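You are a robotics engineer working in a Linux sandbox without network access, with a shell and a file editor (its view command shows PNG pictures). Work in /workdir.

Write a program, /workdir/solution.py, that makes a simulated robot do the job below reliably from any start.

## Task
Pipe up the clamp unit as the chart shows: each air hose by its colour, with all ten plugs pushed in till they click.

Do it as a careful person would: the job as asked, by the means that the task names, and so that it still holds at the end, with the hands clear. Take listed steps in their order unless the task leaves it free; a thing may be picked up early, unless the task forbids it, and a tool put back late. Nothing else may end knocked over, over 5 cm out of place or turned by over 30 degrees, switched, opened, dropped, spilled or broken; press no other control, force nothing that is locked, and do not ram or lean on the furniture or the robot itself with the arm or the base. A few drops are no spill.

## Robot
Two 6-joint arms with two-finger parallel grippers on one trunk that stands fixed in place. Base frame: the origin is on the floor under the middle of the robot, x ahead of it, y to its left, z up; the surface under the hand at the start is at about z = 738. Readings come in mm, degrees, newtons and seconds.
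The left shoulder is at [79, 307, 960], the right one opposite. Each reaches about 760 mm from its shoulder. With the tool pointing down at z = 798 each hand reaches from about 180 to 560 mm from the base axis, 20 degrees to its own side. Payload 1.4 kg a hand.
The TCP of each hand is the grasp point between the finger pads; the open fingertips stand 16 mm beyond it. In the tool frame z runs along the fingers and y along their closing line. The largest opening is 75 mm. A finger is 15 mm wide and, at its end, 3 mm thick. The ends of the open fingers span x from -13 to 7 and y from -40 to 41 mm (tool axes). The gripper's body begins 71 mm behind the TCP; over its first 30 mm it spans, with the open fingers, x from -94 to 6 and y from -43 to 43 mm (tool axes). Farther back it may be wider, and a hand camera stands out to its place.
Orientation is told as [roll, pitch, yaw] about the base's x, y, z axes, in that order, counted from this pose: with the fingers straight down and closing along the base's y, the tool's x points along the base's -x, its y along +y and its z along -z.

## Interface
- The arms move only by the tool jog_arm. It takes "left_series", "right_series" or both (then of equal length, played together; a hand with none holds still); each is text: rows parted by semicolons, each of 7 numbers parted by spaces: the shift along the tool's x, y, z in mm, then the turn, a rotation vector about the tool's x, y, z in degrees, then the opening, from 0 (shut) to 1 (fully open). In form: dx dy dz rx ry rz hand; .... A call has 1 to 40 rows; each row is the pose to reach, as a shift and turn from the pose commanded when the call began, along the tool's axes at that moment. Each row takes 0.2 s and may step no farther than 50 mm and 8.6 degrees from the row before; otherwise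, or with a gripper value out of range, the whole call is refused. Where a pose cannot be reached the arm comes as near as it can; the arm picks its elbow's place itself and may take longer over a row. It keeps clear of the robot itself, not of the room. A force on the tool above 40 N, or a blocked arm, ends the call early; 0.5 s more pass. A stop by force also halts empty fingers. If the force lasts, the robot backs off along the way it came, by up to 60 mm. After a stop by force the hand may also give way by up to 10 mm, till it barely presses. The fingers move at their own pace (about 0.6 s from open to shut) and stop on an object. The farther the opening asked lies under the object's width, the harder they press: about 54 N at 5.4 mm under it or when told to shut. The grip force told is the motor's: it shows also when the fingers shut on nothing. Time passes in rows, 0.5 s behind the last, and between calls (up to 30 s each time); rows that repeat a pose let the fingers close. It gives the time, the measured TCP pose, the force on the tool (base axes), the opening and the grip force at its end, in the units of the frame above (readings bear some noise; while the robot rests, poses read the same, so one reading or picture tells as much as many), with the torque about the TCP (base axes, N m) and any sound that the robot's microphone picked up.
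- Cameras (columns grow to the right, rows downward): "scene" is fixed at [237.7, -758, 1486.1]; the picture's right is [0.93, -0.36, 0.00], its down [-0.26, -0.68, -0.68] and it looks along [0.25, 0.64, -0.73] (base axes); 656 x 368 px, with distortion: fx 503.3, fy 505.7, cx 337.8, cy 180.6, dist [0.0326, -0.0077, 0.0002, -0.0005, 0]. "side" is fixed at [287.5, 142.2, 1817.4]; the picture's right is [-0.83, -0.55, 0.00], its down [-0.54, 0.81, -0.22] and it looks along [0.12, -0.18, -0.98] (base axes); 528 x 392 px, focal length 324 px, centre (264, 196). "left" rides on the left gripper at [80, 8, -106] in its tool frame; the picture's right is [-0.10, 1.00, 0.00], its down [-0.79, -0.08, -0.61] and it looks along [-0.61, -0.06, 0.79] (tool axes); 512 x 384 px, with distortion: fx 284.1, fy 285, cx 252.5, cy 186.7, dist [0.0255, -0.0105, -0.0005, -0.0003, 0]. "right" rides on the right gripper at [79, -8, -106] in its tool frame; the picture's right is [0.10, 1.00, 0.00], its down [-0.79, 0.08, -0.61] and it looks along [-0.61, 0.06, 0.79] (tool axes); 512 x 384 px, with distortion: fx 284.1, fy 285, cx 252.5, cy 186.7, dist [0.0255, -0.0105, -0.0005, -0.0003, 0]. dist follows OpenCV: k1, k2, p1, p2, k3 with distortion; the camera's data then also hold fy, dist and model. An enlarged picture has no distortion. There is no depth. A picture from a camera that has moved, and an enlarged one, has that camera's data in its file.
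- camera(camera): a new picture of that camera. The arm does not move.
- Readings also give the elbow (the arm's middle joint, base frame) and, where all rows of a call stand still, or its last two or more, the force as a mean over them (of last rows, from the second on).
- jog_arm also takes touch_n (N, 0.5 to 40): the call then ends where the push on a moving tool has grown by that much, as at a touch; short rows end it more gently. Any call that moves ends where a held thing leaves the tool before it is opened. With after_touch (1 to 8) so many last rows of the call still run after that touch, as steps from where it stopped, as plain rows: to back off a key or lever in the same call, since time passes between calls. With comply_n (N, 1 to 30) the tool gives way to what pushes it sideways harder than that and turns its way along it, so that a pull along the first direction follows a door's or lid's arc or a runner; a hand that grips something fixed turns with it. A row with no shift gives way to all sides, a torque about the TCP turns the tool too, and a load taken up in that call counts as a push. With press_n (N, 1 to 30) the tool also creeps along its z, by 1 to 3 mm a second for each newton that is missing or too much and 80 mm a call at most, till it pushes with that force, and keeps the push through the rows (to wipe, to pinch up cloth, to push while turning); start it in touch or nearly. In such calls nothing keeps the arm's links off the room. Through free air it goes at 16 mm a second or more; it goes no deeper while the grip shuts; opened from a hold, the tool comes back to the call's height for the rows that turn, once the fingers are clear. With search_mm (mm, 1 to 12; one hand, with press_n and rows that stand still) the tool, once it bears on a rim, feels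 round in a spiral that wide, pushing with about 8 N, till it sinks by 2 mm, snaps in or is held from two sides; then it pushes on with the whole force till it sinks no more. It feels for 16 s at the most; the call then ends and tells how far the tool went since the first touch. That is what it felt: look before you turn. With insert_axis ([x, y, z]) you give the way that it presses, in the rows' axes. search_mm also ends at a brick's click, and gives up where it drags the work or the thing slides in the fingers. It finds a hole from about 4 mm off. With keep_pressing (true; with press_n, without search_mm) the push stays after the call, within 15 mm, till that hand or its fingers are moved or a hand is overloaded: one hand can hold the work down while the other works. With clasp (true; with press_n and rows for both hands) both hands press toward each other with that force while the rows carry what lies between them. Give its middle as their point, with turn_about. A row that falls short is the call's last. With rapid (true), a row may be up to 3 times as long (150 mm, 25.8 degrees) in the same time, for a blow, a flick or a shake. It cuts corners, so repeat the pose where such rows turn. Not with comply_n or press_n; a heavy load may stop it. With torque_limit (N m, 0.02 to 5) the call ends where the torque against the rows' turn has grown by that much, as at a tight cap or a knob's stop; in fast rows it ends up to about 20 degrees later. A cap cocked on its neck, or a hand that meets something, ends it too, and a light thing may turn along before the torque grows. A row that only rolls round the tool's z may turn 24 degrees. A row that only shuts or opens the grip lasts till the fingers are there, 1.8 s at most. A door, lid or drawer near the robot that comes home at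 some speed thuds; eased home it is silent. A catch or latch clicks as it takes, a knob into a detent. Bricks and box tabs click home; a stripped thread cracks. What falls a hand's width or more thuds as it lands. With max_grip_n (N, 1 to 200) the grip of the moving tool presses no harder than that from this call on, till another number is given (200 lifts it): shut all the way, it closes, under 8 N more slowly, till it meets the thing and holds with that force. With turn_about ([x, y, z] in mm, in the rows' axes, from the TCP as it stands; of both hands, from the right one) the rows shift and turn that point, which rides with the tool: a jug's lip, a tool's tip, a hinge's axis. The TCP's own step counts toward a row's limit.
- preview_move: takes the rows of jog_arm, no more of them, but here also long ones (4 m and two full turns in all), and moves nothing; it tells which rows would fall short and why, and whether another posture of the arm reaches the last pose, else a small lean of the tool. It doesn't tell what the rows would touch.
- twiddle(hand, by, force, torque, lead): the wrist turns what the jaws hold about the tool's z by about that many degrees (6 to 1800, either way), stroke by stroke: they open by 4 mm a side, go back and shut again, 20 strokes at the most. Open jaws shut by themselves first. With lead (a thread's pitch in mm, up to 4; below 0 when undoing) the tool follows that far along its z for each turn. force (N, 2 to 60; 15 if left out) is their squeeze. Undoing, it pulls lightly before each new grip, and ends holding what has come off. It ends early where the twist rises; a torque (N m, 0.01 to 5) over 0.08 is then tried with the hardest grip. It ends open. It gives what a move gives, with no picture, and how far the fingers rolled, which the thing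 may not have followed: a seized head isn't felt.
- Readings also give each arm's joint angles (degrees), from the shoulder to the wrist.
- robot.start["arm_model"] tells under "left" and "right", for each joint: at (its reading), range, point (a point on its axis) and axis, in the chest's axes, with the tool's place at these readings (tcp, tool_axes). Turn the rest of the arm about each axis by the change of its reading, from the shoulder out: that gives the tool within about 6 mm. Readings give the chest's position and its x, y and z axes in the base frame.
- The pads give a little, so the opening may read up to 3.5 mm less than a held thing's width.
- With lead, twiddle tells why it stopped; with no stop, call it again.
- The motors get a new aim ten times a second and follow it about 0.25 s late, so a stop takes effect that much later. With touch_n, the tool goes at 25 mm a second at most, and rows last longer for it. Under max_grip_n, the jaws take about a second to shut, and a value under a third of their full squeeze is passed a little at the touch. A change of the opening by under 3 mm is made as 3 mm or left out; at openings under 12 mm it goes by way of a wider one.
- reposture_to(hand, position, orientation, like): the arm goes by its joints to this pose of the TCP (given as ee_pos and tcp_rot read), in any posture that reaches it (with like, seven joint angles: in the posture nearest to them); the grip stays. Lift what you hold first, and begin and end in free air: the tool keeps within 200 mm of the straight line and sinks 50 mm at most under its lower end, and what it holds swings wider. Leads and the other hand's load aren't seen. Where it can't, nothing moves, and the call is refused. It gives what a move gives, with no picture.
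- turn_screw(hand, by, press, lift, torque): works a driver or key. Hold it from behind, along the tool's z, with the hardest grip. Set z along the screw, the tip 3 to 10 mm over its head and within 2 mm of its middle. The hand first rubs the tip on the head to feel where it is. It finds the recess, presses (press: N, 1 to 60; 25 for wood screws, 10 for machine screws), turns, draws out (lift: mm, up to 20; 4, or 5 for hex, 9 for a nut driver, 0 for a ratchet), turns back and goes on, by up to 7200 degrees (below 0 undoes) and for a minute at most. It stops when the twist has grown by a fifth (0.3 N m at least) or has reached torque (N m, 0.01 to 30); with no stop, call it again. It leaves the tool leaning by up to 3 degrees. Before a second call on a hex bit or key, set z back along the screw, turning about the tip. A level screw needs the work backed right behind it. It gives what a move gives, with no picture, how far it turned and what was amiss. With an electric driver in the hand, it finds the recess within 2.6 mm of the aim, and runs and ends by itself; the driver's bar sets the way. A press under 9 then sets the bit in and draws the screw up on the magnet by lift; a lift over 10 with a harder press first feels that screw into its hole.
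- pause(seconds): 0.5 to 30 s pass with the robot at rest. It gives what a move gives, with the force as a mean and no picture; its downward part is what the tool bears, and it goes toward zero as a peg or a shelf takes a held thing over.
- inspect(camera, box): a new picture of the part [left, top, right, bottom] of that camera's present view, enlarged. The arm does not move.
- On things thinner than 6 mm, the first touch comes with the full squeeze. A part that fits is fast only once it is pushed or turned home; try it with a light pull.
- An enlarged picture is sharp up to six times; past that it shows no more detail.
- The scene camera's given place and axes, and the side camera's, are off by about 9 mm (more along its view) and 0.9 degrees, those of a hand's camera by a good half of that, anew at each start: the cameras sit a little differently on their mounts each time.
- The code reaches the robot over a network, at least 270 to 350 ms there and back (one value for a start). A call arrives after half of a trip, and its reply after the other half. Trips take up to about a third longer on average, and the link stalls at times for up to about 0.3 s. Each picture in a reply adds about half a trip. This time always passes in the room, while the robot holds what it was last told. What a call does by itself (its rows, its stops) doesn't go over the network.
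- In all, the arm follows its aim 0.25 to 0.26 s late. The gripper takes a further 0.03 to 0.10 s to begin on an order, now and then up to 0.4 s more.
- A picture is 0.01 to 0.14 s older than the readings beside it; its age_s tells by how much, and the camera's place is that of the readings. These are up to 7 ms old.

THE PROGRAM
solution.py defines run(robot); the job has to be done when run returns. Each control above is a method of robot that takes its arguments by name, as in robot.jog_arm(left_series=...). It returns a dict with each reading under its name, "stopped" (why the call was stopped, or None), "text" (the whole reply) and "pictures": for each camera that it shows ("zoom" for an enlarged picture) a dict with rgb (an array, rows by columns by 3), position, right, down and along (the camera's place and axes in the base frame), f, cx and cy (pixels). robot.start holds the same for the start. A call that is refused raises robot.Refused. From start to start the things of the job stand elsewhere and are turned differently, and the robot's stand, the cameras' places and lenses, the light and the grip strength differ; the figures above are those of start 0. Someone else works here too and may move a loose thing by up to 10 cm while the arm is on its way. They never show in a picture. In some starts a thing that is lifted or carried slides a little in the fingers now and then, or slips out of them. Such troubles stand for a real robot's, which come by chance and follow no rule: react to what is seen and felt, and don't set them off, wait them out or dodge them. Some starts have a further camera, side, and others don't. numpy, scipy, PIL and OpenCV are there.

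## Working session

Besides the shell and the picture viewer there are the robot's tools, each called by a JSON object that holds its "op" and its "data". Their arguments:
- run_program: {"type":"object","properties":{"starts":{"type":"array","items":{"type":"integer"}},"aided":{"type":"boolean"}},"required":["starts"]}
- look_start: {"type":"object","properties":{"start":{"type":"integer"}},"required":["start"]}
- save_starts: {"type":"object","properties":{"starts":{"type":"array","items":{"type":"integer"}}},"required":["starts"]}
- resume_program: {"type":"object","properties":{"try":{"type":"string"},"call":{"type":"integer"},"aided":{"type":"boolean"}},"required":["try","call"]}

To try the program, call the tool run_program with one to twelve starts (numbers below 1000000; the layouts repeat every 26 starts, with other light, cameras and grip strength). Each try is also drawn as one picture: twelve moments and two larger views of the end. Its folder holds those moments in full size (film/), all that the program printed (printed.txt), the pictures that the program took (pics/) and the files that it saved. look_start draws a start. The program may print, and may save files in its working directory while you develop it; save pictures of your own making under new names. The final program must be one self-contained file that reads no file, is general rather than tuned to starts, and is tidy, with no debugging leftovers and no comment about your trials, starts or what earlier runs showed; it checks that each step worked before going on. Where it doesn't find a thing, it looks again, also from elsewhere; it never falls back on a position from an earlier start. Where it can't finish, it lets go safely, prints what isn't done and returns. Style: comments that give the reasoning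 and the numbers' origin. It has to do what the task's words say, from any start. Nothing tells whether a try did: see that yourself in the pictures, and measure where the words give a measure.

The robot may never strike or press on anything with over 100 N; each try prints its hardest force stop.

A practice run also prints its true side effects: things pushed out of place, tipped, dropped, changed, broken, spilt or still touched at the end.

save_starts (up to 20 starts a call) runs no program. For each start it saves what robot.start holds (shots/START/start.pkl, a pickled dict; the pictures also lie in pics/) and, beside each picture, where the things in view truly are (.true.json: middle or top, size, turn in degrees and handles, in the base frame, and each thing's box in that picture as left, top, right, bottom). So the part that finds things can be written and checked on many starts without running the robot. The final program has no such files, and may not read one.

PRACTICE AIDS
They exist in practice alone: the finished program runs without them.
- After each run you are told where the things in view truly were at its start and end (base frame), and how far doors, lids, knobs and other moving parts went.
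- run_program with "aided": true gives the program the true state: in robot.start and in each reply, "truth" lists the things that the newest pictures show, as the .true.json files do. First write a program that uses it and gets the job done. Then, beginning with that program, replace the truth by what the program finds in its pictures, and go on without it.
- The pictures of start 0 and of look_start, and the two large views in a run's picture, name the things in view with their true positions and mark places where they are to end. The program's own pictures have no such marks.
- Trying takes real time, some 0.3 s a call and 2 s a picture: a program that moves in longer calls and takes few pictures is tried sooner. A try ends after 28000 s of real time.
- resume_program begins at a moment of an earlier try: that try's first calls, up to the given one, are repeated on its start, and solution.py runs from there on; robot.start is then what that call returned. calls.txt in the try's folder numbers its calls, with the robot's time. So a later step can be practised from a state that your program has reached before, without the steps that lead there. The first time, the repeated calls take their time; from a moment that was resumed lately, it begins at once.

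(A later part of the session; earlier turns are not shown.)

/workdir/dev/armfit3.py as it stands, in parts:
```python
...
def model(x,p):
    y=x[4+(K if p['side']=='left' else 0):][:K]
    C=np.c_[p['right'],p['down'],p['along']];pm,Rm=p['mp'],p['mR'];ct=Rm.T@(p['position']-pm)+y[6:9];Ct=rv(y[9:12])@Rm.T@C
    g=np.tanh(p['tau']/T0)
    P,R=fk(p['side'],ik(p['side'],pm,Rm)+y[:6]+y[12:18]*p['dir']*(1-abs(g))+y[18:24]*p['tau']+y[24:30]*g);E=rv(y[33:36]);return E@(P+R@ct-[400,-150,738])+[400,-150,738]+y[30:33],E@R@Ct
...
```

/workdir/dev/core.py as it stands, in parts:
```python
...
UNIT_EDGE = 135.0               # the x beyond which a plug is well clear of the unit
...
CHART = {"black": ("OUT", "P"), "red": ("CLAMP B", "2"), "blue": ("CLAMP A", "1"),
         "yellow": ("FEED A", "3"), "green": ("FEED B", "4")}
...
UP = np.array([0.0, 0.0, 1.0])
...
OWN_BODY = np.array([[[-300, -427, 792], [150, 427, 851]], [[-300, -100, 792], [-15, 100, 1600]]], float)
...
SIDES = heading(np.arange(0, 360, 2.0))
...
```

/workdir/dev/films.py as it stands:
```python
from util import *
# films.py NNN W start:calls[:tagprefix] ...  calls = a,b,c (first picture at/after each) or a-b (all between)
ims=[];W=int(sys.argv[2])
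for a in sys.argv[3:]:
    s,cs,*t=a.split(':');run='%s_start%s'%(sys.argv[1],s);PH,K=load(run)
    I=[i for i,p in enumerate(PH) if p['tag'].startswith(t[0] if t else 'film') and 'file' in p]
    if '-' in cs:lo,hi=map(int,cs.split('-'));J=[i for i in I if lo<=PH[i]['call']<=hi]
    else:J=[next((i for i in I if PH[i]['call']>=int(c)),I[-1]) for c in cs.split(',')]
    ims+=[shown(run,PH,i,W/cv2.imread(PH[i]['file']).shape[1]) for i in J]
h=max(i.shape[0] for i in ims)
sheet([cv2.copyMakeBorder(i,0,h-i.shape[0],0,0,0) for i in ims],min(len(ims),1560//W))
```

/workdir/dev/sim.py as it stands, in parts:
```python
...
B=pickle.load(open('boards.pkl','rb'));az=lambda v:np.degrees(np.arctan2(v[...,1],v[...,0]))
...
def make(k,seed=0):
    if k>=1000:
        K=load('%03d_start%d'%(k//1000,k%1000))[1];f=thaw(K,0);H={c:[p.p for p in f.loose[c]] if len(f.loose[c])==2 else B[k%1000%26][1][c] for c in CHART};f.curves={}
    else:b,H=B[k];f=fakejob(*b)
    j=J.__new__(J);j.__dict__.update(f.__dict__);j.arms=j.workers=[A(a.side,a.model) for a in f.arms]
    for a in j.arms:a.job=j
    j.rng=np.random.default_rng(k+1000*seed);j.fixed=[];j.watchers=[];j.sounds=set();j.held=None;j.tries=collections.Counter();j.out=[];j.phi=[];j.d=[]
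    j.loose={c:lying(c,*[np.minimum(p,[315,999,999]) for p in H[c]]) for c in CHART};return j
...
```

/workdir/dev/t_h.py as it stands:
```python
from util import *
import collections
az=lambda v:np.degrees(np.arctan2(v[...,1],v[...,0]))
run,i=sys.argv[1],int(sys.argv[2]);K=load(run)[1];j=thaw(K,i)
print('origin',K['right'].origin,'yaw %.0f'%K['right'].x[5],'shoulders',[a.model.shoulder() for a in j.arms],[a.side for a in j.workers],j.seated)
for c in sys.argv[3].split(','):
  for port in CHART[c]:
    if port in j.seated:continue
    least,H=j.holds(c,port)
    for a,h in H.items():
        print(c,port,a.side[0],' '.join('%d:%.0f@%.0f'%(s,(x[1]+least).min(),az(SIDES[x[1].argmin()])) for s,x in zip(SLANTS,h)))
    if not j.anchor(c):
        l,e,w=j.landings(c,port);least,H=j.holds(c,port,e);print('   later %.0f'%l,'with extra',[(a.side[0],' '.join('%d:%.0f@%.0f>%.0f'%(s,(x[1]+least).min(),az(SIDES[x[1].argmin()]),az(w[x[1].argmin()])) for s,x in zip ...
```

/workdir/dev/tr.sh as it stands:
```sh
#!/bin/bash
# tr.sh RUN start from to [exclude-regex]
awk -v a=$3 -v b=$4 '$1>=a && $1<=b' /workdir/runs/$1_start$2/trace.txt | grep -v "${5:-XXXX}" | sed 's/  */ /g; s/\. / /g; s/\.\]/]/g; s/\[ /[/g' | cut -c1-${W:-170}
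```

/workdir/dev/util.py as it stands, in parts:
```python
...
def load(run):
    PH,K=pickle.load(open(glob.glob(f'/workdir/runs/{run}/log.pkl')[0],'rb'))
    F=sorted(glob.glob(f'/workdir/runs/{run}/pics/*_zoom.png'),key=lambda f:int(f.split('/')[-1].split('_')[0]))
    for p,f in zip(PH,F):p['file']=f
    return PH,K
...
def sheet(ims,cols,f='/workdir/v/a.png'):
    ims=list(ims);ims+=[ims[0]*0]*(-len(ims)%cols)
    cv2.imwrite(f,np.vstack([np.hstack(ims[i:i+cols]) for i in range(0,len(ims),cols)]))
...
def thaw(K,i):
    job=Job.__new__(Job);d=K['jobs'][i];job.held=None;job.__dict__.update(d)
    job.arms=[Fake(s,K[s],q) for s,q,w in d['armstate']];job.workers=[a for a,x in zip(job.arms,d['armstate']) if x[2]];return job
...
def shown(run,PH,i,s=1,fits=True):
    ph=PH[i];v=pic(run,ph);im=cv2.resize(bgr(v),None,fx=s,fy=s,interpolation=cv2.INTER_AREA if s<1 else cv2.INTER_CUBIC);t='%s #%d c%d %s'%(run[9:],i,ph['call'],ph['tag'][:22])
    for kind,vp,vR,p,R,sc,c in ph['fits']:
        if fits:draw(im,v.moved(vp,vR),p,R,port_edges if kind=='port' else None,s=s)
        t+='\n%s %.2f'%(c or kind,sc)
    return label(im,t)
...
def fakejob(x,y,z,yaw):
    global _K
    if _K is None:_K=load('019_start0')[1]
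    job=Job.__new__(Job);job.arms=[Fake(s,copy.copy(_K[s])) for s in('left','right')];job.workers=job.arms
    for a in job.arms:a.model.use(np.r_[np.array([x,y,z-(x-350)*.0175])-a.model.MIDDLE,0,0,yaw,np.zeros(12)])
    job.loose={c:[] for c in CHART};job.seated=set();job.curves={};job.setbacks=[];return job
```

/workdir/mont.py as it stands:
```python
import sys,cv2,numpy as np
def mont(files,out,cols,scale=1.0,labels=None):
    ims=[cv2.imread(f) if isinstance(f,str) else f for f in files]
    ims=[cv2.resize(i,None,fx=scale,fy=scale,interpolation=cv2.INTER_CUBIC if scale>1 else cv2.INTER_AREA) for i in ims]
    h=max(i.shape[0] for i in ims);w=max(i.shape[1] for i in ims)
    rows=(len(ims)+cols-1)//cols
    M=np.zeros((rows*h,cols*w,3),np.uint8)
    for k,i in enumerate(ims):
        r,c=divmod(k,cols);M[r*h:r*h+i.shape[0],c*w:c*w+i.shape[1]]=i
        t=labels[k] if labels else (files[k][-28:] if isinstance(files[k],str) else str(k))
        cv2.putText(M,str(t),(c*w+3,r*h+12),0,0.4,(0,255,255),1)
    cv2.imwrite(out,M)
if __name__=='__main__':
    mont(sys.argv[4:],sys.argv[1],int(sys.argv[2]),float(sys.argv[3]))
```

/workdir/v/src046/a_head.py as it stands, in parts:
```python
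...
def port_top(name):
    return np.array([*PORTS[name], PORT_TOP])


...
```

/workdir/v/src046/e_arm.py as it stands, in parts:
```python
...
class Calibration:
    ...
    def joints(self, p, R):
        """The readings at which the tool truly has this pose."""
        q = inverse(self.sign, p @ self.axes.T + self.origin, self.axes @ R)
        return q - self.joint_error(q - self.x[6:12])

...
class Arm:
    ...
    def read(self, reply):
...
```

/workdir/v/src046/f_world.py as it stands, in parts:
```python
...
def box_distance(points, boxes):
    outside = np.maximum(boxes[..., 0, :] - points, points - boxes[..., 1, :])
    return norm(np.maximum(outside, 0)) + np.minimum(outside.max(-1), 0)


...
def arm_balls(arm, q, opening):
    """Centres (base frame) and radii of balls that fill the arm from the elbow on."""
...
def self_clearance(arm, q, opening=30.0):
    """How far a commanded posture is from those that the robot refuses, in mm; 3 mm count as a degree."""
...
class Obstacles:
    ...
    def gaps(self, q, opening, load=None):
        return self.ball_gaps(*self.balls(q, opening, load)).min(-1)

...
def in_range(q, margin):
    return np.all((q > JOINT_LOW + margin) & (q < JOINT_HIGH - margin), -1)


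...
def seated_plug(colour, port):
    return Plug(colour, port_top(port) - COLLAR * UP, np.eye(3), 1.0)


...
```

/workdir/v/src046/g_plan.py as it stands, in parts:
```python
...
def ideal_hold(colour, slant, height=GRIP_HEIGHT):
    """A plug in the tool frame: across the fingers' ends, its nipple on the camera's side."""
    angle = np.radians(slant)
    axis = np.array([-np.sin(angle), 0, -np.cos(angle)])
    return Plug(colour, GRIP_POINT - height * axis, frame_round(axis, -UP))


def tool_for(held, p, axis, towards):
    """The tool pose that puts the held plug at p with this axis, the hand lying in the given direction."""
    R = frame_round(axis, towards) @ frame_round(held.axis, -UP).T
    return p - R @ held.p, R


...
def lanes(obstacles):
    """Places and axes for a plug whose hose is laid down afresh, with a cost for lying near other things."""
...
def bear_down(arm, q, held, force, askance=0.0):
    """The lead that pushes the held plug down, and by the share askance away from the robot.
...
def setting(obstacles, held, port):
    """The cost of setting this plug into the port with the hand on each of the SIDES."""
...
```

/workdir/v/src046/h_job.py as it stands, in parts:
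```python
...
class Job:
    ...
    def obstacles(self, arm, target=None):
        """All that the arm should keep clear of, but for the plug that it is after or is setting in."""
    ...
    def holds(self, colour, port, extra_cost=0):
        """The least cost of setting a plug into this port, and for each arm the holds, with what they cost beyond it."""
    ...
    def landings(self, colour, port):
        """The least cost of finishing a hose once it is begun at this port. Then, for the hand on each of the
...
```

View /workdir/v/a.png

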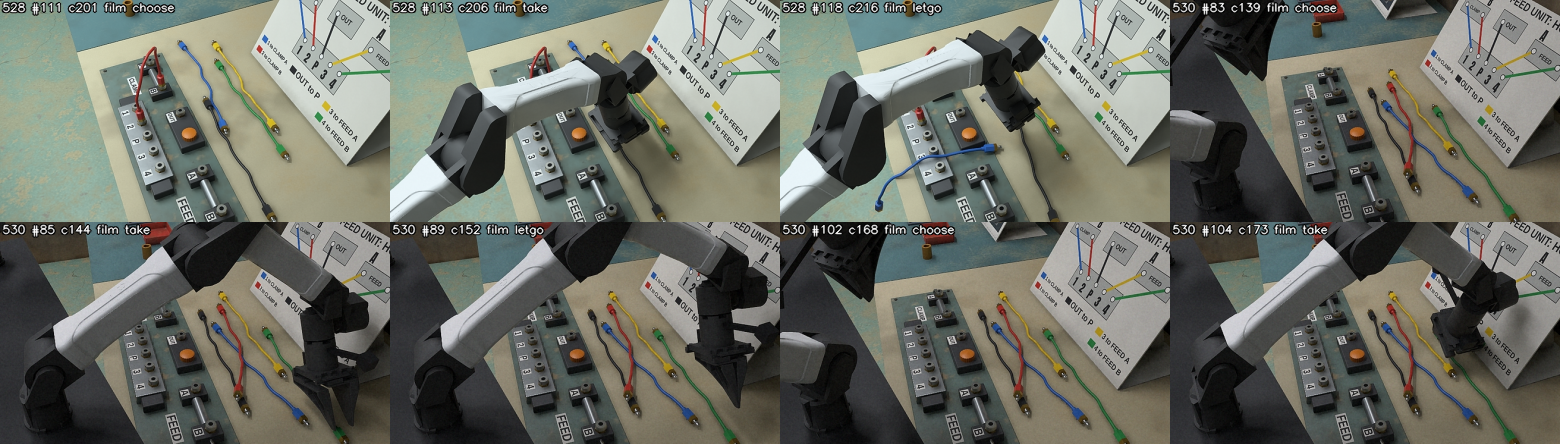

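```bash
cd /workdir/dev; W=150 ./tr.sh 046 530 300 410 "\[\]\|creep\|move" | head -50; W=150 ./tr.sh 046 547 765 860 "\[\]\|creep\|move\|press\|hold #\| port \[" | head -40; cat > t.py <<'E'
from util import *
run='046_start530';PH,K=load(run)
I=[i for i,p in enumerate(PH) if 300<p['call']<385 and p['side']=='right' and ('look_closely' in p['tag'] or 'check_hold' in p['tag'])]
print(I)
sheet([shown(run,PH,i,.5) for i in I][:18],6)
E
python3 t.py
```

```text
302 566 survey green ['p[188.6 32.5 24.5] tilt 45 az 26 s0.66']
303 566 choose cost 13/13 op 32 [-3 -0 11.5] [1 44 126 -25 27 -99] [189 32 25] sl 55 h 2 {'black': ['red'], 'red': ['black'], 'blue': ['red']}
303 566 ## taking the green hose to port FEED B with the right arm
306 587 look #183 p[189.6 33.1 22.8] tilt 45 az 26 s0.86 in tool [-20.5 1.4 -36.7]
309 590 look #185 p[188.6 35.6 22.8] tilt 45 az 26 s0.85 in tool [-13 -7.2 -12.9]
311 594 look #186 p[188.9 35.4 23.1] tilt 45 az 26 s0.83 in tool [-7.8 1.8 -12.9]
313 597 look #187 p[192.7 40.6 18.1] tilt 48 az 21 s0.89 in tool [-4.3 -4.1 -7.7]
315 600 look #188 p[193.1 40.6 17.9] tilt 48 az 20 s0.88 in tool [0.2 0.5 -2.1]
316 602 ## the fingers do not hold the green plug: they are 21.3 mm apart
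331 611 survey green ['p[201 34.9 18.7] tilt 49 az 23 s0.70']
332 611 choose cost 178/178 op 38 [-3.2 2.6 11.9] [1 46 112 4 29 -106] [201 35 19] sl 58 h 2 {'blue': ['red']}
332 611 ## taking the green hose to port FEED B with the right arm
335 632 look #202 p[202.1 34.5 17.8] tilt 49 az 23 s0.94 in tool [-21.9 -5.2 -34.1]
337 637 look #203 p[200.6 37 18.5] tilt 49 az 23 s0.92 in tool [-22.5 -2 -34.3]
339 641 look #204 p[202 34.7 18 ] tilt 49 az 23 s0.93 in tool [-19.7 2.2 -33 ]
342 646 look #206 p[200.8 36.9 17.8] tilt 49 az 23 s0.90 in tool [-13.1 -4.4 -12.4]
344 650 look #207 p[200.6 38.1 17.5] tilt 50 az 20 s0.87 in tool [-2.3 -1.2 -0.8]
345 652 ## the fingers do not hold the green plug: they are 0.0 mm apart
365 661 survey green ['p[193.8 51.5 17.9] tilt 53 az 29 s0.71']
366 661 choose cost 262/262 op 32 [-3.2 3.1 11.8] [4 47 126 -33 30 -102] [194 52 18] sl 52 h 3 {'blue': ['red']}
366 661 ## taking the green hose to port FEED B with the right arm
369 686 look #226 p[193.9 53.5 17.5] tilt 53 az 29 s0.92 in tool [-21 -1.2 -35.3]
371 692 look #227 p[193.1 53.8 16.9] tilt 52 az 29 s0.90 in tool [-26.3 -9.8 -30.7]
374 695 look #229 p[192.7 53.8 16.8] tilt 52 az 28 s0.90 in tool [-11.1 -5.3 -11.2]
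376 698 look #230 p[194.6 55.2 14.5] tilt 59 az 18 s0.90 in tool [-1.3 0.7 -3.5]
378 702 look #231 p[195.1 56 15.5] tilt 58 az 18 s0.88 in tool [-2.1 1 -2.1]
379 704 ## the fingers do not hold the green plug: they are 4.4 mm apart
394 713 survey green ['p[144.6 102.5 22.7] tilt 46 az 46 s0.65']
395 713 choose cost 130/130 op 32 [-3 -0 11.5] [11 46 123 -23 26 -100] [145 103 23] sl 50 h 2 {'red': ['yellow'], 'blue': ['red']}
395 713 ## taking the green hose to port FEED B with the right arm
398 735 look #245 p[142.9 101.1 24.6] tilt 46 az 47 s0.88 in tool [-18.3 4.5 -31.1]
401 738 look #247 p[142.8 101.3 24.6] tilt 46 az 46 s0.90 in tool [-6.1 -0.7 -13.5]
403 742 look #248 p[141.4 102.5 23.8] tilt 48 az 38 s0.89 in tool [-0.3 -1.5 -0.1]
405 744 hold #249 [-0.7 -0.1 -0.3] slant 56.0 y -0.0 s0.68 w14.5
408 748 hold #251 [-0.7 -0.1 -0.3] slant 56.0 y -0.2 s0.75 w14.5
410 758 carried FEED B side -116 False
769 1477 choose cost 9/9 op 38 [-3 -0 11.5] [-23 76 40 59 122 -95] [323 -196 8] sl 62 h 3 {}
769 1477 ## taking the green hose to port 4 with the right arm
772 1488 look #388 p[334 -205.5 11.3] tilt 90 az -86 s0.86 in tool [-37.3 8.4 -16.8]
774 1490 look #389 p[327.1 -199.4 10.6] tilt 90 az -85 s0.89 in tool [-28.2 2.5 -6.2]
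776 1493 look #390 p[332.9 -202.6 9.7] tilt 90 az -85 s0.93 in tool [-45.5 -2.9 -11 ]
776 1493 ## the green plug cannot be taken as it lies
783 1504 survey green ['p[292.6 124 9.6] tilt 90 az 92 s0.80', 'p[323.2 -196.4 8.7] tilt 90 az -85 s0.77']
784 1504 choose cost 36/36 op 32 [-3.4 -4 12.3] [-15 75 43 38 71 112] [293 124 8] sl 62 h 3 {}
784 1504 ## taking the green hose to port 4 with the right arm
787 1514 look #396 p[300.3 119.8 9.3] tilt 90 az 92 s0.88 in tool [-43.6 -1.3 -7.8]
790 1518 look #398 p[303 120.4 9.7] tilt 90 az 92 s0.88 in tool [-24.7 5.3 -4.6]
792 1521 look #399 p[302.2 120.5 9.2] tilt 90 az 92 s0.90 in tool [-5.8 3.5 -1 ]
794 1524 look #400 p[303 121.2 10.4] tilt 90 az 92 s0.86 in tool [-1.7 2.9 0.2]
807 1568 carried 4 side 154 aim -35
808 1568 end seen None #407
809 1568 end seen -62 #408
820 1612 carried 4 side 154 aim -13
821 1612 end seen 3 #414
840 1646 !call 840 jog_arm {'heard': 'snap'}
854 1665 survey green ['p[123.1 65.6 21 ] tilt 25 az 52 s0.60']
855 1665 ## beginning the green hose afresh
857 1665 survey green ['p[0 -92 50.3] tilt 0 az -180 s1.00', 'p[120.4 60.4 23.5] tilt 34 az 41 s0.78']
858 1665 choose cost 53/53 op 32 [-3 -0 11.5] [-41 17 146 19 32 -96] [0 -92 50] sl 62 h 3 {}
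858 1665 ## taking the green hose to port 4 with the right arm
[183, 185, 186, 187, 188, 202, 203, 204, 206, 207, 226, 227, 229, 230, 231]
```

View /workdir/v/a.png

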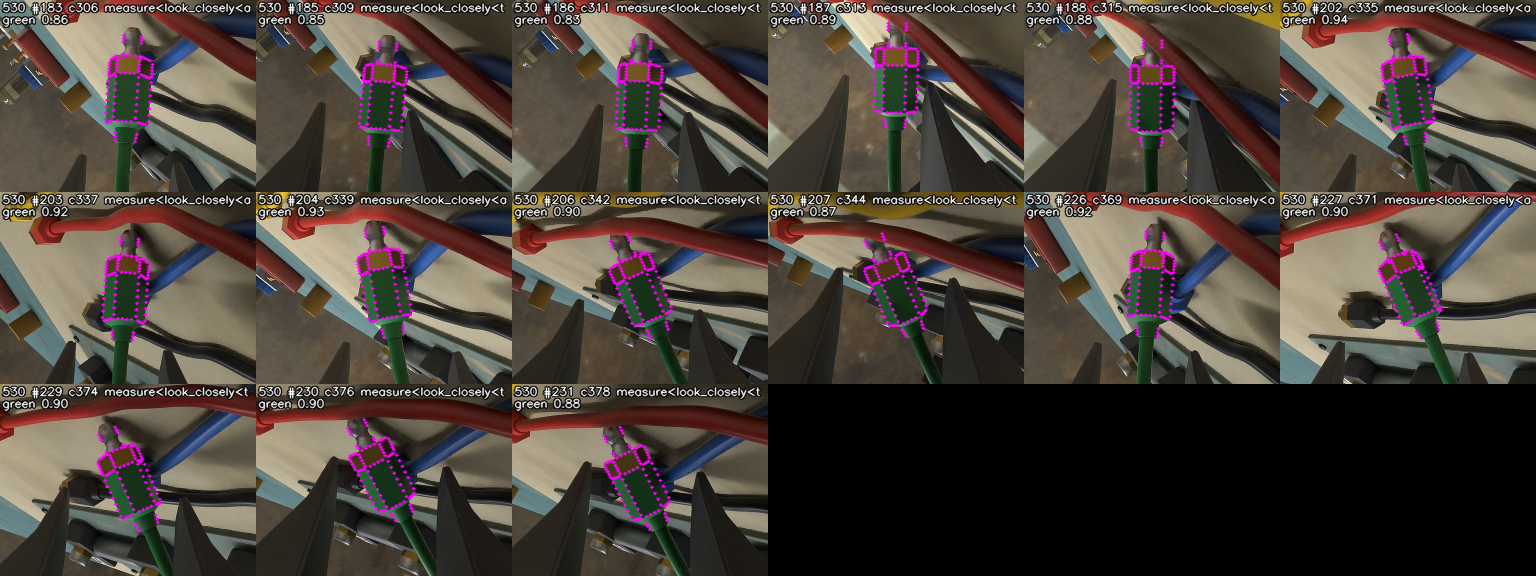

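```bash
cd /workdir/dev; W=130 ./tr.sh 046 511 100 900 "\[\]\|creep\|move\|press\|hold #\| port \[\|look" | head -64; python3 t_h.py 046_start511 0 green; cat t_lc.py; python3 films.py 046 390 511:112-392
```

```text
111 228 survey green ['p[243.3 80.4 9.7] tilt 90 az -88 s0.87', 'p[228.8 400.1 10.2] tilt 90 az 92 s0.72']
112 228 choose cost 57/57 op 32 [-3 0 11.5] [-7 68 61 71 115 -54] [229 400 8] sl 58 h 2 {'blue': ['red']}
112 228 ## taking the green hose to port 4 with the left arm
133 294 carried 4 side 152 aim -90
134 294 end seen -60 #79
145 332 carried 4 side 152 aim -114
146 332 end seen -74 #85
160 358 !call 160 jog_arm {'heard': 'snap'}
179 377 survey green ['p[77.9 -322.7 15.3] tilt 58 az -88 s0.65']
180 377 choose cost 95/8 op 23 [-3 0 11.5] [0 73 58 -3 42 -82] [78 -323 15] sl 90 h 35 {'blue': ['red']}
180 377 ## shifting the green hose with the right arm
192 408 lay p[-77 -303.4 28.7] tilt 45 az -110 s0.00
211 427 survey green ['p[134.8 -298.5 16.5] tilt 58 az -66 s0.91']
212 427 ## beginning the green hose afresh
223 427 survey green ['p[0 -92 50.3] tilt 0 az -180 s1.00', 'p[134.8 -298.5 16.5] tilt 58 az -66 s0.91']
224 427 choose cost 47/47 op 32 [-3 0 11.5] [13 65 51 57 40 -77] [0 -92 50] sl 50 h 2 {'blue': ['red']}
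224 427 ## taking the green hose to port 4 with the right arm
245 494 ## !call 245 jog_arm {'heard': 'pop'}
257 538 carried 4 side 94 aim -90
258 538 end seen None #148
259 538 end seen -106 #149
271 561 !call 271 jog_arm {'heard': 'snap'}
282 579 seat green False [([-0.0, -0.3, -0.5], np.float64(0.69))]
336 670 ## beginning the green hose afresh
389 760 survey green ['p[0 -92 50.3] tilt 0 az -180 s1.00']
390 760 choose cost 24/24 op 32 [-3 -0 11.5] [11 65 52 56 35 -79] [0 -92 50] sl 55 h 2 {'blue': ['red']}
390 760 ## taking the green hose to port 4 with the right arm
395 775 ## the fingers do not get round the green plug
449 864 survey green ['p[44.8 -6.5 26.5] tilt 13 az -133 s0.50']
450 864 choose cost 55/55 op 32 [-3 0 11.5] [29 54 77 15 68 -30] [45 -6 26] sl 52 h 3 {'red': ['blue', 'yellow'], 'blue': ['red'],
450 864 ## taking the green hose to port 4 with the right arm
454 870 ## the green plug is not seen where it was
503 952 survey green ['p[0.7 -91.9 50.3] tilt 2 az 120 s0.61']
504 952 choose cost 64/64 op 32 [-3 0 11.5] [47 72 41 37 134 49] [1 -92 50] sl 55 h 2 {'blue': ['red']}
504 952 ## taking the green hose to port 4 with the left arm
520 990 ## !call 520 jog_arm {'heard': 'pop'}
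520 990 ## no room for the left arm to lift the hose
520 990 lay p[140 410 13.5] tilt 90 az 90 s0.62
543 1021 survey green ['p[137.5 526.3 10.6] tilt 82 az 160 s0.87', 'p[105.1 254.2 12.4] tilt 94 az -94 s0.82']
544 1021 choose cost 71/9 op 29 [-3 -0 11.5] [-10 38 107 43 81 97] [105 254 12] sl 90 h 35 {'blue': ['red']}
544 1021 ## shifting the green hose with the left arm
556 1062 lay p[235.9 410.1 11.8] tilt 90 az 90 s0.00
575 1094 survey green ['p[232.9 409.1 9.4] tilt 90 az 92 s0.83', 'p[227.7 143.5 9.8] tilt 92 az 174 s0.82']
576 1094 choose cost 58/58 op 32 [-3 -0 11.5] [-8 65 66 66 117 -55] [233 409 8] sl 58 h 2 {'blue': ['red'], 'yellow': ['green']}
576 1094 ## taking the green hose to port 4 with the left arm
599 1165 carried 4 side 80 aim -90
600 1165 end seen None #346
601 1165 end seen -109 #347
618 1199 !call 618 jog_arm {'heard': 'snap'}
649 1217 survey green ['p[-65.9 -252.1 9.2] tilt 86 az 156 s0.86']
650 1217 ## beginning the green hose afresh
662 1217 survey green ['p[0 -92 50.3] tilt 0 az -180 s1.00', 'p[-65.9 -251.9 9.5] tilt 86 az 156 s0.89']
663 1217 choose cost 95/95 op 32 [-3 -0 11.5] [12 65 52 57 38 -78] [0 -92 50] sl 52 h 3 {'blue': ['red']}
663 1217 ## taking the green hose to port 4 with the right arm
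682 1287 ## !call 682 jog_arm {'heard': 'pop'}
693 1329 carried 4 side 92 aim -90
694 1329 end seen None #405
695 1329 end seen None #406
696 1329 end seen None #407
708 1382 carried 4 side 92 aim -62
709 1382 end seen None #413
710 1382 end seen None #414
711 1382 end seen None #415
723 1435 carried 4 side 92 aim -34
origin [492.3  -4.3 742.2] yaw 36 shoulders [array([-172.6,  501.6,  211.1]), array([-526.2,   19.8,  211.1])] ['left', 'right'] set()
green FEED B l 50:inf@0 52:inf@0 55:inf@0 58:inf@0 62:inf@0
green FEED B r 50:69@-166 52:68@-162 55:67@-160 58:67@-156 62:69@-152
   later 150 with extra [('l', ''), ('r', '50:69@-166>60 52:68@-162>60 55:67@-160>60 58:67@-156>60 62:69@-152>60')]
green 4 l 50:99@158 52:99@160 55:97@162 58:98@164 62:100@166
green 4 r 50:55@94 52:54@94 55:52@96 58:53@-130 62:55@-128
   later 122 with extra [('l', '50:100@54>-90 52:99@52>-90 55:98@50>-90 58:101@48>-90 62:108@152>-90'), ('r', '50:55@94>-90 52:54@94>-90 55:52@96>-90 58:53@108>-90 62:55@110>-90')]
from util import *
az=lambda v:np.degrees(np.arctan2(v[...,1],v[...,0]))
for a in sys.argv[1:]:
    run,i,c,port=a.split(':');K=load(run)[1];j=thaw(K,int(i));port=port.replace('_',' ')
    j.seated=j.seated|{port};j.loose[c]=[];least,P,A,cr,co=j.lanes(c)
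    print(a,'least %.0f'%least,' '.join('%.0f:%.0f(%.0f)'%x for x in zip(az(P-port_top(port)),co,cr) if x[1]<899))
```

View /workdir/v/a.png

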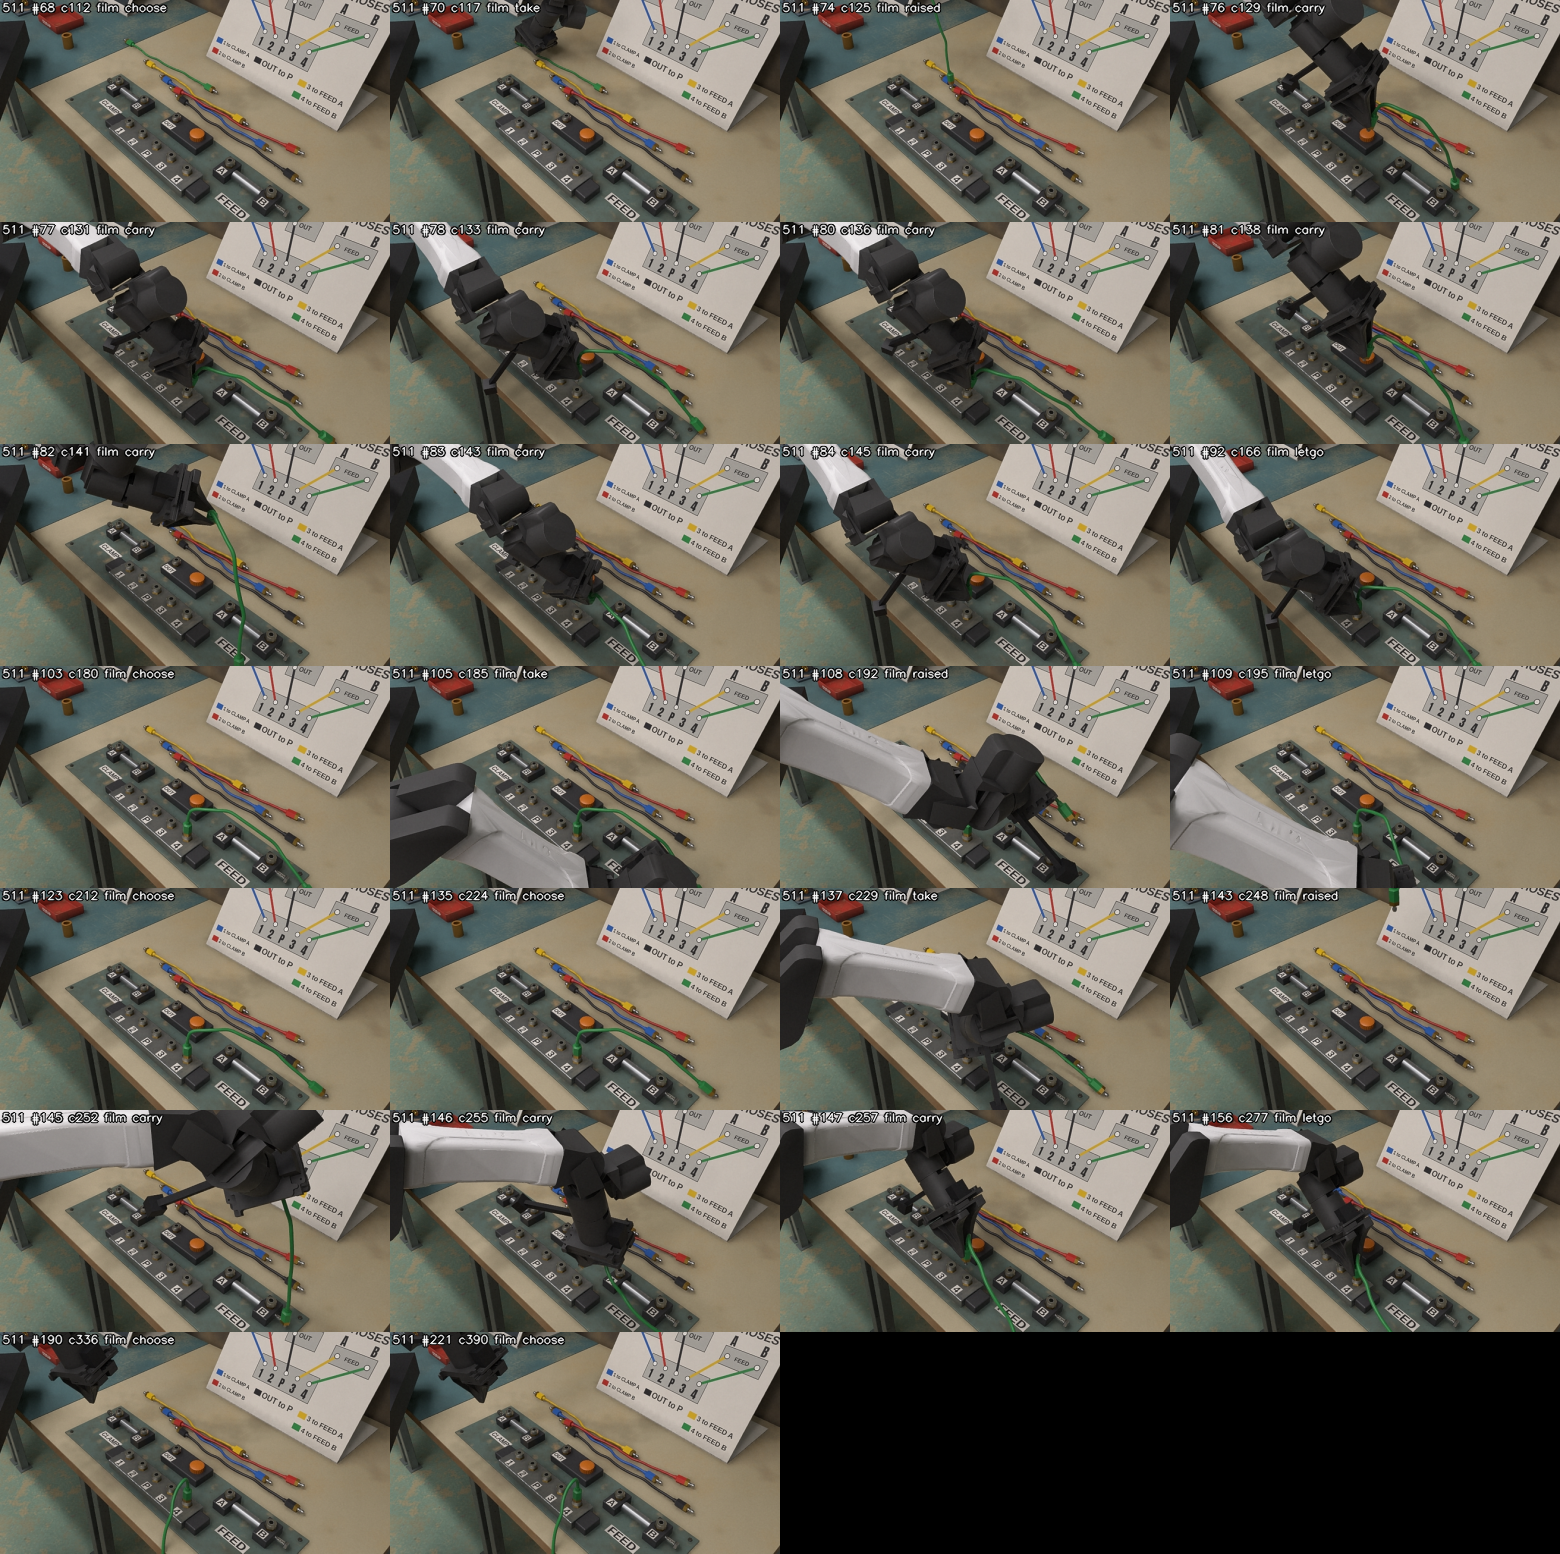

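```bash
cd /workdir/dev; sed -n 25,200p sim.py; cat s2.sh; cat > t_f2.py <<'E'
from sim import *
import multiprocessing as mp
old=core.lanes
def nl(o):
    P,A,C=old(o);k=P[:,0]>UNIT_EDGE;return P[k],A[k],C[k]
core.lanes=nl
def f(k):
    j=make(k) if k>=1000 else fakejob(*B[k][0]);j.loose={c:[] for c in CHART};j.curves={};o={}
    for c in CHART:
        r=[]
        for port in CHART[c][::-1]:
            later,e,_=j.landings(c,port);h=j.holds(c,port,e)[0];j.open_port=lambda c:port;t=j.lanes(c)[4].min();del j.open_port
            r.append((port,h,later,t))
            if h+later+t<200:break
        o[c]=r
    return k,o
if __name__=='__main__':
    with mp.Pool(2) as p:R=dict(p.map(f,sorted(B)))
    for k,o in sorted(R.items(),key=lambda x:B[x[0]][0][3]):
        if any(len(r)>1 for r in o.values()):print(k,B[k][0].round(),' | '.join(' '.join('%s:%.0f+%.0f+%.0f'%x for x in r) for r in o.values() if len(r)>1))
E
time OMP_NUM_THREADS=1 timeout 570 python3 t_f2.py
```

```text
            for p in s.loose[c]:p.score=1
            if len(s.loose[c])==1 and not s.anchor(c) and not s.standing(c):
                p=s.loose[c][0];s.loose[c]=lying(c,p.p,p.p+SPAN*unit(p.axis*[1,1,0]))
            elif s.anchor(c) and s.loose[c] and not hasattr(s.loose[c][0],'ok'):
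                f=port_top(s.anchor(c))*[1,1,0];w=heading(az(s.loose[c][0].p-f)+s.rng.normal()*s.spread);t=np.radians(45+s.rng.normal()*5)
                s.loose[c]=[Plug(c,f+(180+np.degrees(t))*w+21*UP,frame_round(np.cos(t)*UP-np.sin(t)*w,UP),1)];s.loose[c][0].ok=1;s.out.append('@%.0f'%az(w))
            s.bend(c)
        s.burdens={c:[] for c in CHART}
    def take(s,g):g.arm.q=g.q;s.held=g.hold;g.arm.width=17;g.arm.opening=0
    def enter(s,arm,port,side):arm.move([arm.model.joints(*tool_for(s.held,seated_plug(s.held.colour,port).p,UP,side))]);s.out.append('s%.0f'%az(side))
    def fetch(s,r):
        Job.fetch(s,r);p=r.arm.model.tool(r.q)[0];d=(p[-2]-p[1])*[.8,.8,0];s.loose[r.colour]=lying(r.colour,*[x.p+d for x in s.loose[r.colour]])
    def step(s,o):
        s.phi=[];s.d=[];s.spread=15 if isinstance(o,Grasp) else 4
        s.out.append('| %s%s:%s %.0f'%(o.colour[:3],'>'+o.port[0]+o.port[1:][-1:] if isinstance(o,Grasp) else ' '+type(o).__name__,o.arm.side[0] if hasattr(o,'arm') else '',o.cost))
        try:Job.step(s,o)
        finally:
            if s.phi:
                ph=np.unwrap(s.phi,period=360);ph-=ph[0]//360*360
                if abs(ph-180).max()>110 or max(s.d)>212:s.out.append('!phi%.0f/d%.0f'%(abs(ph-180).max(),max(s.d)))
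_lean=core.leaning
def lean(ob,held,spot,way,later):
    q=_lean(ob,held,spot,way,later);w=held.out_of(*ob.arm.model.tool(q));e=w.p+hanging_end(w.axis)-spot
    if norm(e)>45 or abs(az(way))>60:ob.arm.job.out.append('(aim%.0f miss%s lean%.0f/%.0f)'%(az(way),e.astype(int),az(w.axis),angle_between(w.axis,UP)))
    return q
core.leaning=lean
core.spot_end=lambda j,c,p:j.loose[c][0]
def lying(c,a,b):
    a,b=np.r_[a[:2],FLAT_RADIUS],np.r_[b[:2],FLAT_RADIUS];u=unit(b-a);m=(a+b)/2
    return [Plug(c,m-k*u*SPAN/2,frame_round(k*u,UP),1) for k in(1,-1)]
def make(k,seed=0):
    if k>=1000:
        K=load('%03d_start%d'%(k//1000,k%1000))[1];f=thaw(K,0);H={c:[p.p for p in f.loose[c]] if len(f.loose[c])==2 else B[k%1000%26][1][c] for c in CHART};f.curves={}
    else:b,H=B[k];f=fakejob(*b)
    j=J.__new__(J);j.__dict__.update(f.__dict__);j.arms=j.workers=[A(a.side,a.model) for a in f.arms]
    for a in j.arms:a.job=j
    j.rng=np.random.default_rng(k+1000*seed);j.fixed=[];j.watchers=[];j.sounds=set();j.held=None;j.tries=collections.Counter();j.out=[];j.phi=[];j.d=[]
    j.loose={c:lying(c,*[np.minimum(p,[315,999,999]) for p in H[c]]) for c in CHART};return j
if __name__=='__main__':
  for k in map(int,sys.argv[1].split(',')):
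    j=make(k,int(sys.argv[2]) if sys.argv[2:] else 0);t=time.time()
    core.print=lambda m:None if str(m).split()[0] in('taking','shifting','drawing','beginning') else j.out.append('<%s>'%str(m)[:26])
    j.survey([]);cr=' '.join('%.0f'%j.crowding(c,frozenset()) for c in CHART);t1=time.time()
    j.work();print(k,'n=%d'%len(j.seated),'[%s] %.0f+%.0fs'%(cr,t1-t,time.time()-t1),' '.join(j.out)[:900],flush=True)
#!/bin/bash
export OMP_NUM_THREADS=1 OPENBLAS_NUM_THREADS=1; python3 sim.py $1 $3 > ../v/s1.txt 2>&1 & python3 sim.py $2 $3 > ../v/s2.txt 2>&1; wait; cat ../v/s1.txt ../v/s2.txt
real	9m30.014s
user	0m0.405s
sys	0m0.226s
```

```bash
cd /workdir/dev; pkill -f t_f2.py; python3 - <<'E'
s=open('t_f2.py').read()
i=s.index("if __name__")
s=s[:i]+'''for k in map(int,sys.argv[1].split(',')):
    t=time.time();o=f(k)[1];print(k,B[k][0].round() if k in B else '',' | '.join(' '.join('%s:%.0f+%.0f+%.0f'%x for x in r) for r in o.values() if len(r)>1),'%.0fs'%(time.time()-t),flush=True)
'''
open('t_f2.py','w').write(s)
E
export OMP_NUM_THREADS=1 OPENBLAS_NUM_THREADS=1; (timeout 400 python3 t_f2.py 511,537,574,505,599,308,119,302,17,14,301 > /tmp/o1 2>&1 &  timeout 400 python3 t_f2.py 528,104,109,534,571,570,512,8,112,554,44585 > /tmp/o2 2>&1; wait); cat /tmp/o1 /tmp/o2
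```

```text
511 [489. -11. 747.  36.] 4:51+931+53 FEED B:65+113+900 8s
537 [498.  11. 747.  36.] 4:54+937+46 FEED B:75+186+900 8s
574 [483.   9. 744.  41.] 4:56+940+40 FEED B:78+125+900 9s
505 [ 482. -144.  743.   39.] 3:28+704+81 FEED A:29+33+81 | 4:46+844+81 FEED B:55+39+81 8s
599 [ 448. -186.  743.  -40.]  7s
308 [ 438. -246.  743.  -58.]  6s
119 [396. 289. 749.  56.]  9s
302 [334. 328. 746.  59.]  9s
17 [490. -59. 744.  -9.]  6s
14 [473. 144. 744.   7.]  6s
301 [443. 125. 744.  11.]  7s
528 [496. -92. 749. -11.]  6s
104 [ 458. -166.  749.   -3.]  6s
109 [477. -98. 743.  -3.]  6s
534 [ 418. -221.  745.  -39.]  7s
571 [ 386. -323.  746.  -41.]  7s
570 [ 297. -334.  747.  -46.]  8s
512 [ 412. -284.  747.  -36.]  6s
8 [ 232. -189.  741.  -11.] 3:65+132+40 FEED A:1+36+10 | 4:131+327+18 FEED B:11+457+4 13s
112 [ 218. -182.  730.  -11.] 4:152+349+34 FEED B:42+391+4 10s
554 [ 217. -163.  735.  -10.] 4:133+276+13 FEED B:68+133+4 11s
44585  P:1800+378+900 OUT:0+2737+4 | 2:1800+463+900 CLAMP B:0+2729+4 | 1:40+477+26 CLAMP A:0+124+4 | 3:1800+416+900 FEED A:0+2729+4 | 4:270+383+900 FEED B:0+59+4 13s
```

```bash
cd /workdir/dev; python3 t_lc.py 046_start511:0:green:FEED_B 046_start537:0:green:FEED_B 045_start574:0:green:FEED_B 044_start8:0:green:4 044_start8:0:green:FEED_B 044_start554:0:green:4 044_start554:0:green:FEED_B; for s in 8 320 554; do python3 t_h.py 044_start$s 0 green; done; cat > t.py <<'E'
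from util import *
az=lambda v:np.degrees(np.arctan2(v[...,1],v[...,0]))
K=load('044_start320')[1];j=thaw(K,0);j.loose={c:[] for c in CHART};j.curves={}
print('port4 base',[a.model.origin+a.model.axes@port_top('4') for a in j.arms])
for a in j.arms:
  o=j.obstacles(a,seated_plug('green','4'))
  for s in (30,40,50,58):
    h=ideal_hold('green',s);p,R=tool_for(h,seated_plug('green','4').p,UP,SIDES);q=a.model.joints(p,R)
    for k in range(0,180,5):
        if np.isfinite(q[k]).all() and in_range(q[k],-8):
            c,r=arm_balls(a,q[k],32);d=box_distance(c[:,None],OWN_BODY).min(-1)-r
            if d.min()>-5:print(a.side[0],s,'side %.0f'%az(SIDES[k]),q[k].round(),'deck %.0f ball %d'%(d.min(),d.argmin()),'own %.0f'%self_clearance(a,q[k],32),'room %.0f %.0f'%(bear_down(a,q[k],h,28)[1],bear_down(a,q[k],h,28,.2)[1]),'hard %.0f'%o.gaps(q[k],32)[0],'cost %.0f'%setting(o,h,'4')[k])
E
python3 t.py
```

```text
046_start511:0:green:FEED_B least 0 40:609(4) 45:610(14) 50:347(5) 55:87(10) 60:59(11) 65:58(14) 70:28(13)
046_start537:0:green:FEED_B least 0 40:620(4) 45:610(13) 50:394(6) 55:104(14) 60:72(7) 65:72(13) 70:29(14)
045_start574:0:green:FEED_B least 1 30:712(9) 35:605(8) 40:332(11) 45:327(8) 50:358(7) 55:466(17) 60:320(20) 65:308(2) 70:309(2)
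044_start8:0:green:4 least 3 -75:787(80) -70:655(80) -55:675(81) -50:380(22) -45:414(21) -40:374(1) -35:364(0) -30:364(3) -25:357(5) -20:360(12) -15:357(8) -10:355(5) -5:357(2) 0:374(1) 5:627(2) 10:628(3) 15:697(5) 20:707(9) 25:637(11) 30:630(11) 35:628(6) 40:748(19) 45:692(17)
044_start8:0:green:FEED_B least 49 30:626(0) 35:608(12) 40:347(16) 45:315(3) 50:312(8) 55:355(19) 60:332(24) 65:329(3) 70:330(16)
044_start554:0:green:4 least 3 -70:658(80) -50:384(20) -45:422(22) -40:380(2) -35:369(0) -30:369(2) -25:365(5) -20:366(12) -15:364(10) -10:363(8) -5:365(6) 0:376(4) 5:630(5) 10:632(8) 15:726(11) 20:732(12) 25:638(13) 30:632(9) 35:632(8) 40:739(20) 45:684(19)
044_start554:0:green:FEED_B least 42 30:646(0) 35:609(12) 40:354(13) 45:350(3) 50:311(13) 55:332(16) 60:319(23) 65:48(2) 70:70(16)
origin [ 207.  -182.6  743.8] yaw -12 shoulders [array([-231.8,  439.9,  215.1]), array([-122.1, -145.8,  214.7])] ['left', 'right'] set()
green FEED B l 50:inf@0 52:inf@0 55:inf@0 58:inf@0 62:inf@0
green FEED B r 50:3@86 52:2@88 55:0@92 58:1@94 62:3@98
   later 421 with extra [('l', ''), ('r', '50:75@-126>50 52:147@-128>50 55:276@96>-10 58:265@98>-10 62:258@100>-10')]
green 4 l 50:inf@0 52:141@48 55:129@48 58:inf@0 62:inf@0
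green 4 r 50:inf@0 52:inf@0 55:inf@0 58:inf@0 62:inf@0
   later 379 with extra [('l', '52:337@48>-50 55:321@50>-50'), ('r', '')]
origin [ 207.2 -183.1  739.2] yaw -12 shoulders [array([-234.5,  442.3,  224.1]), array([-122.3, -145.6,  219.1])] ['left', 'right'] set()
green FEED B l 50:inf@0 52:inf@0 55:inf@0 58:inf@0 62:inf@0
green FEED B r 50:3@86 52:2@88 55:0@92 58:1@94 62:3@98
   later 2725 with extra [('l', ''), ('r', '50:71@-128>45 52:120@94>-10 55:105@96>-10 58:93@98>-10 62:82@100>-5')]
green 4 l 50:inf@0 52:inf@0 55:inf@0 58:inf@0 62:inf@0
green 4 r 50:inf@0 52:inf@0 55:inf@0 58:inf@0 62:inf@0
   later 380 with extra [('l', ''), ('r', '')]
origin [ 207.2 -182.6  738. ] yaw -12 shoulders [array([-234. ,  441.9,  224.4]), array([-121.9, -146. ,  220.7])] ['left', 'right'] set()
green FEED B l 50:inf@0 52:inf@0 55:inf@0 58:inf@0 62:inf@0
green FEED B r 50:3@86 52:2@88 55:0@92 58:1@94 62:4@98
   later 249 with extra [('l', ''), ('r', '50:83@-126>60 52:173@-128>60 55:208@96>-15 58:197@98>-10 62:192@100>-10')]
green 4 l 50:inf@0 52:664@48 55:125@48 58:124@46 62:inf@0
green 4 r 50:inf@0 52:inf@0 55:inf@0 58:inf@0 62:inf@0
   later 385 with extra [('l', '52:860@48>-50 55:313@50>-50 58:338@46>-50'), ('r', '')]
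port4 base [array([ 181. , -271.1,  775.3]), array([ 188.8, -273.1,  778. ])]
l 30 side 70 [ 74.  69.  39.  46.  69. -41.] deck 3 ball 15 own -11 room -31 -19 hard 12 cost inf
l 30 side 80 [ 75.  64.  48.  38.  73. -31.] deck 4 ball 15 own -10 room -31 -18 hard 12 cost inf
l 30 side 90 [ 76.  62.  53.  32.  78. -21.] deck 6 ball 15 own -8 room -30 -16 hard 12 cost inf
l 30 side 100 [ 76.  60.  57.  29.  83. -11.] deck 2 ball 8 own -12 room -31 -16 hard 12 cost inf
l 30 side 110 [77. 59. 58. 27. 88. -1.] deck -1 ball 8 own -15 room -39 -23 hard 11 cost inf
l 30 side 160 [ 82.  70.  35.  49. 113.  48.] deck -4 ball 8 own -18 room -70 -56 hard -30 cost inf
l 40 side 60 [ 71.  66.  48.  39.  56. -52.] deck 9 ball 15 own -5 room -26 -6 hard 7 cost inf
l 40 side 70 [ 72.  60.  60.  26.  61. -40.] deck 8 ball 15 own -6 room -30 -10 hard 11 cost inf
l 40 side 80 [ 73.  56.  68.  17.  67. -29.] deck 8 ball 15 own -6 room -26 -13 hard 11 cost inf
l 40 side 90 [ 74.  53.  74.  11.  73. -19.] deck 6 ball 19 own -8 room -28 -14 hard 11 cost inf
l 40 side 100 [ 76.  52.  77.   7.  80. -10.] deck 1 ball 19 own -13 room -34 -18 hard 11 cost inf
l 40 side 110 [77. 51. 79.  5. 88. -1.] deck -2 ball 38 own -16 room -47 -28 hard 11 cost inf
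l 50 side 50 [ 67.  71.  40.  45.  43. -64.] deck 18 ball 15 own 4 room -6 9 hard -27 cost inf
l 50 side 60 [ 68.  61.  62.  24.  47. -50.] deck 15 ball 15 own 1 room -15 5 hard -17 cost inf
l 50 side 70 [ 69.  55.  74.   9.  53. -37.] deck 13 ball 15 own -1 room -22 -1 hard -3 cost inf
l 50 side 80 [ 71.  52.  82.  -2.  60. -27.] deck 12 ball 14 own -2 room -20 -7 hard 11 cost inf
l 50 side 90 [ 73.  49.  88.  -9.  69. -17.] deck 4 ball 19 own -10 room -26 -12 hard 11 cost inf
l 50 side 100 [ 75.  48.  92. -14.  78.  -9.] deck -5 ball 19 own -19 room -38 -21 hard 11 cost inf
l 58 side 50 [ 66.  69.  49.  36.  35. -63.] deck 23 ball 13 own 9 room 4 18 hard -45 cost inf
l 58 side 60 [ 66.  60.  70.  11.  40. -46.] deck 19 ball 14 own 5 room -6 13 hard -37 cost inf
l 58 side 70 [ 68.  54.  82.  -5.  47. -34.] deck 16 ball 14 own 2 room -14 5 hard -18 cost inf
l 58 side 80 [ 69.  51.  91. -17.  56. -23.] deck 13 ball 14 own -1 room -16 -2 hard 6 cost inf
l 58 side 90 [ 72.  49.  97. -25.  65. -15.] deck 5 ball 19 own -9 room -34 -17 hard 1 cost inf
r 30 side 110 [ 33.  -6. 157.  40. 115. 119.] deck -2 ball 19 own -16 room -37 -11 hard 12 cost inf
r 30 side -90 [-12. -19. 165.  31.  58. -89.] deck 2 ball 34 own -12 room -42 -19 hard 12 cost inf
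r 30 side -80 [ -11.  -14.  162.   34.   58. -100.] deck 6 ball 34 own -8 room -36 -6 hard 12 cost inf
r 30 side -70 [ -10.   -9.  159.   38.   59. -110.] deck 12 ball 34 own -2 room -28 1 hard 12 cost inf
r 30 side -60 [  -9.   -5.  156.   41.   61. -120.] deck 11 ball 31 own -6 room -22 -11 hard 12 cost inf
r 40 side -90 [ -25.   -9.  163.   35.   49. -107.] deck -2 ball 34 own -16 room -46 -16 hard 11 cost inf
r 40 side -80 [ -23.   -3.  159.   39.   51. -116.] deck 5 ball 34 own -9 room -26 -2 hard 11 cost inf
r 40 side -70 [ -21.    2.  155.   43.   54. -125.] deck 12 ball 34 own -22 room -21 -27 hard 11 cost inf
```

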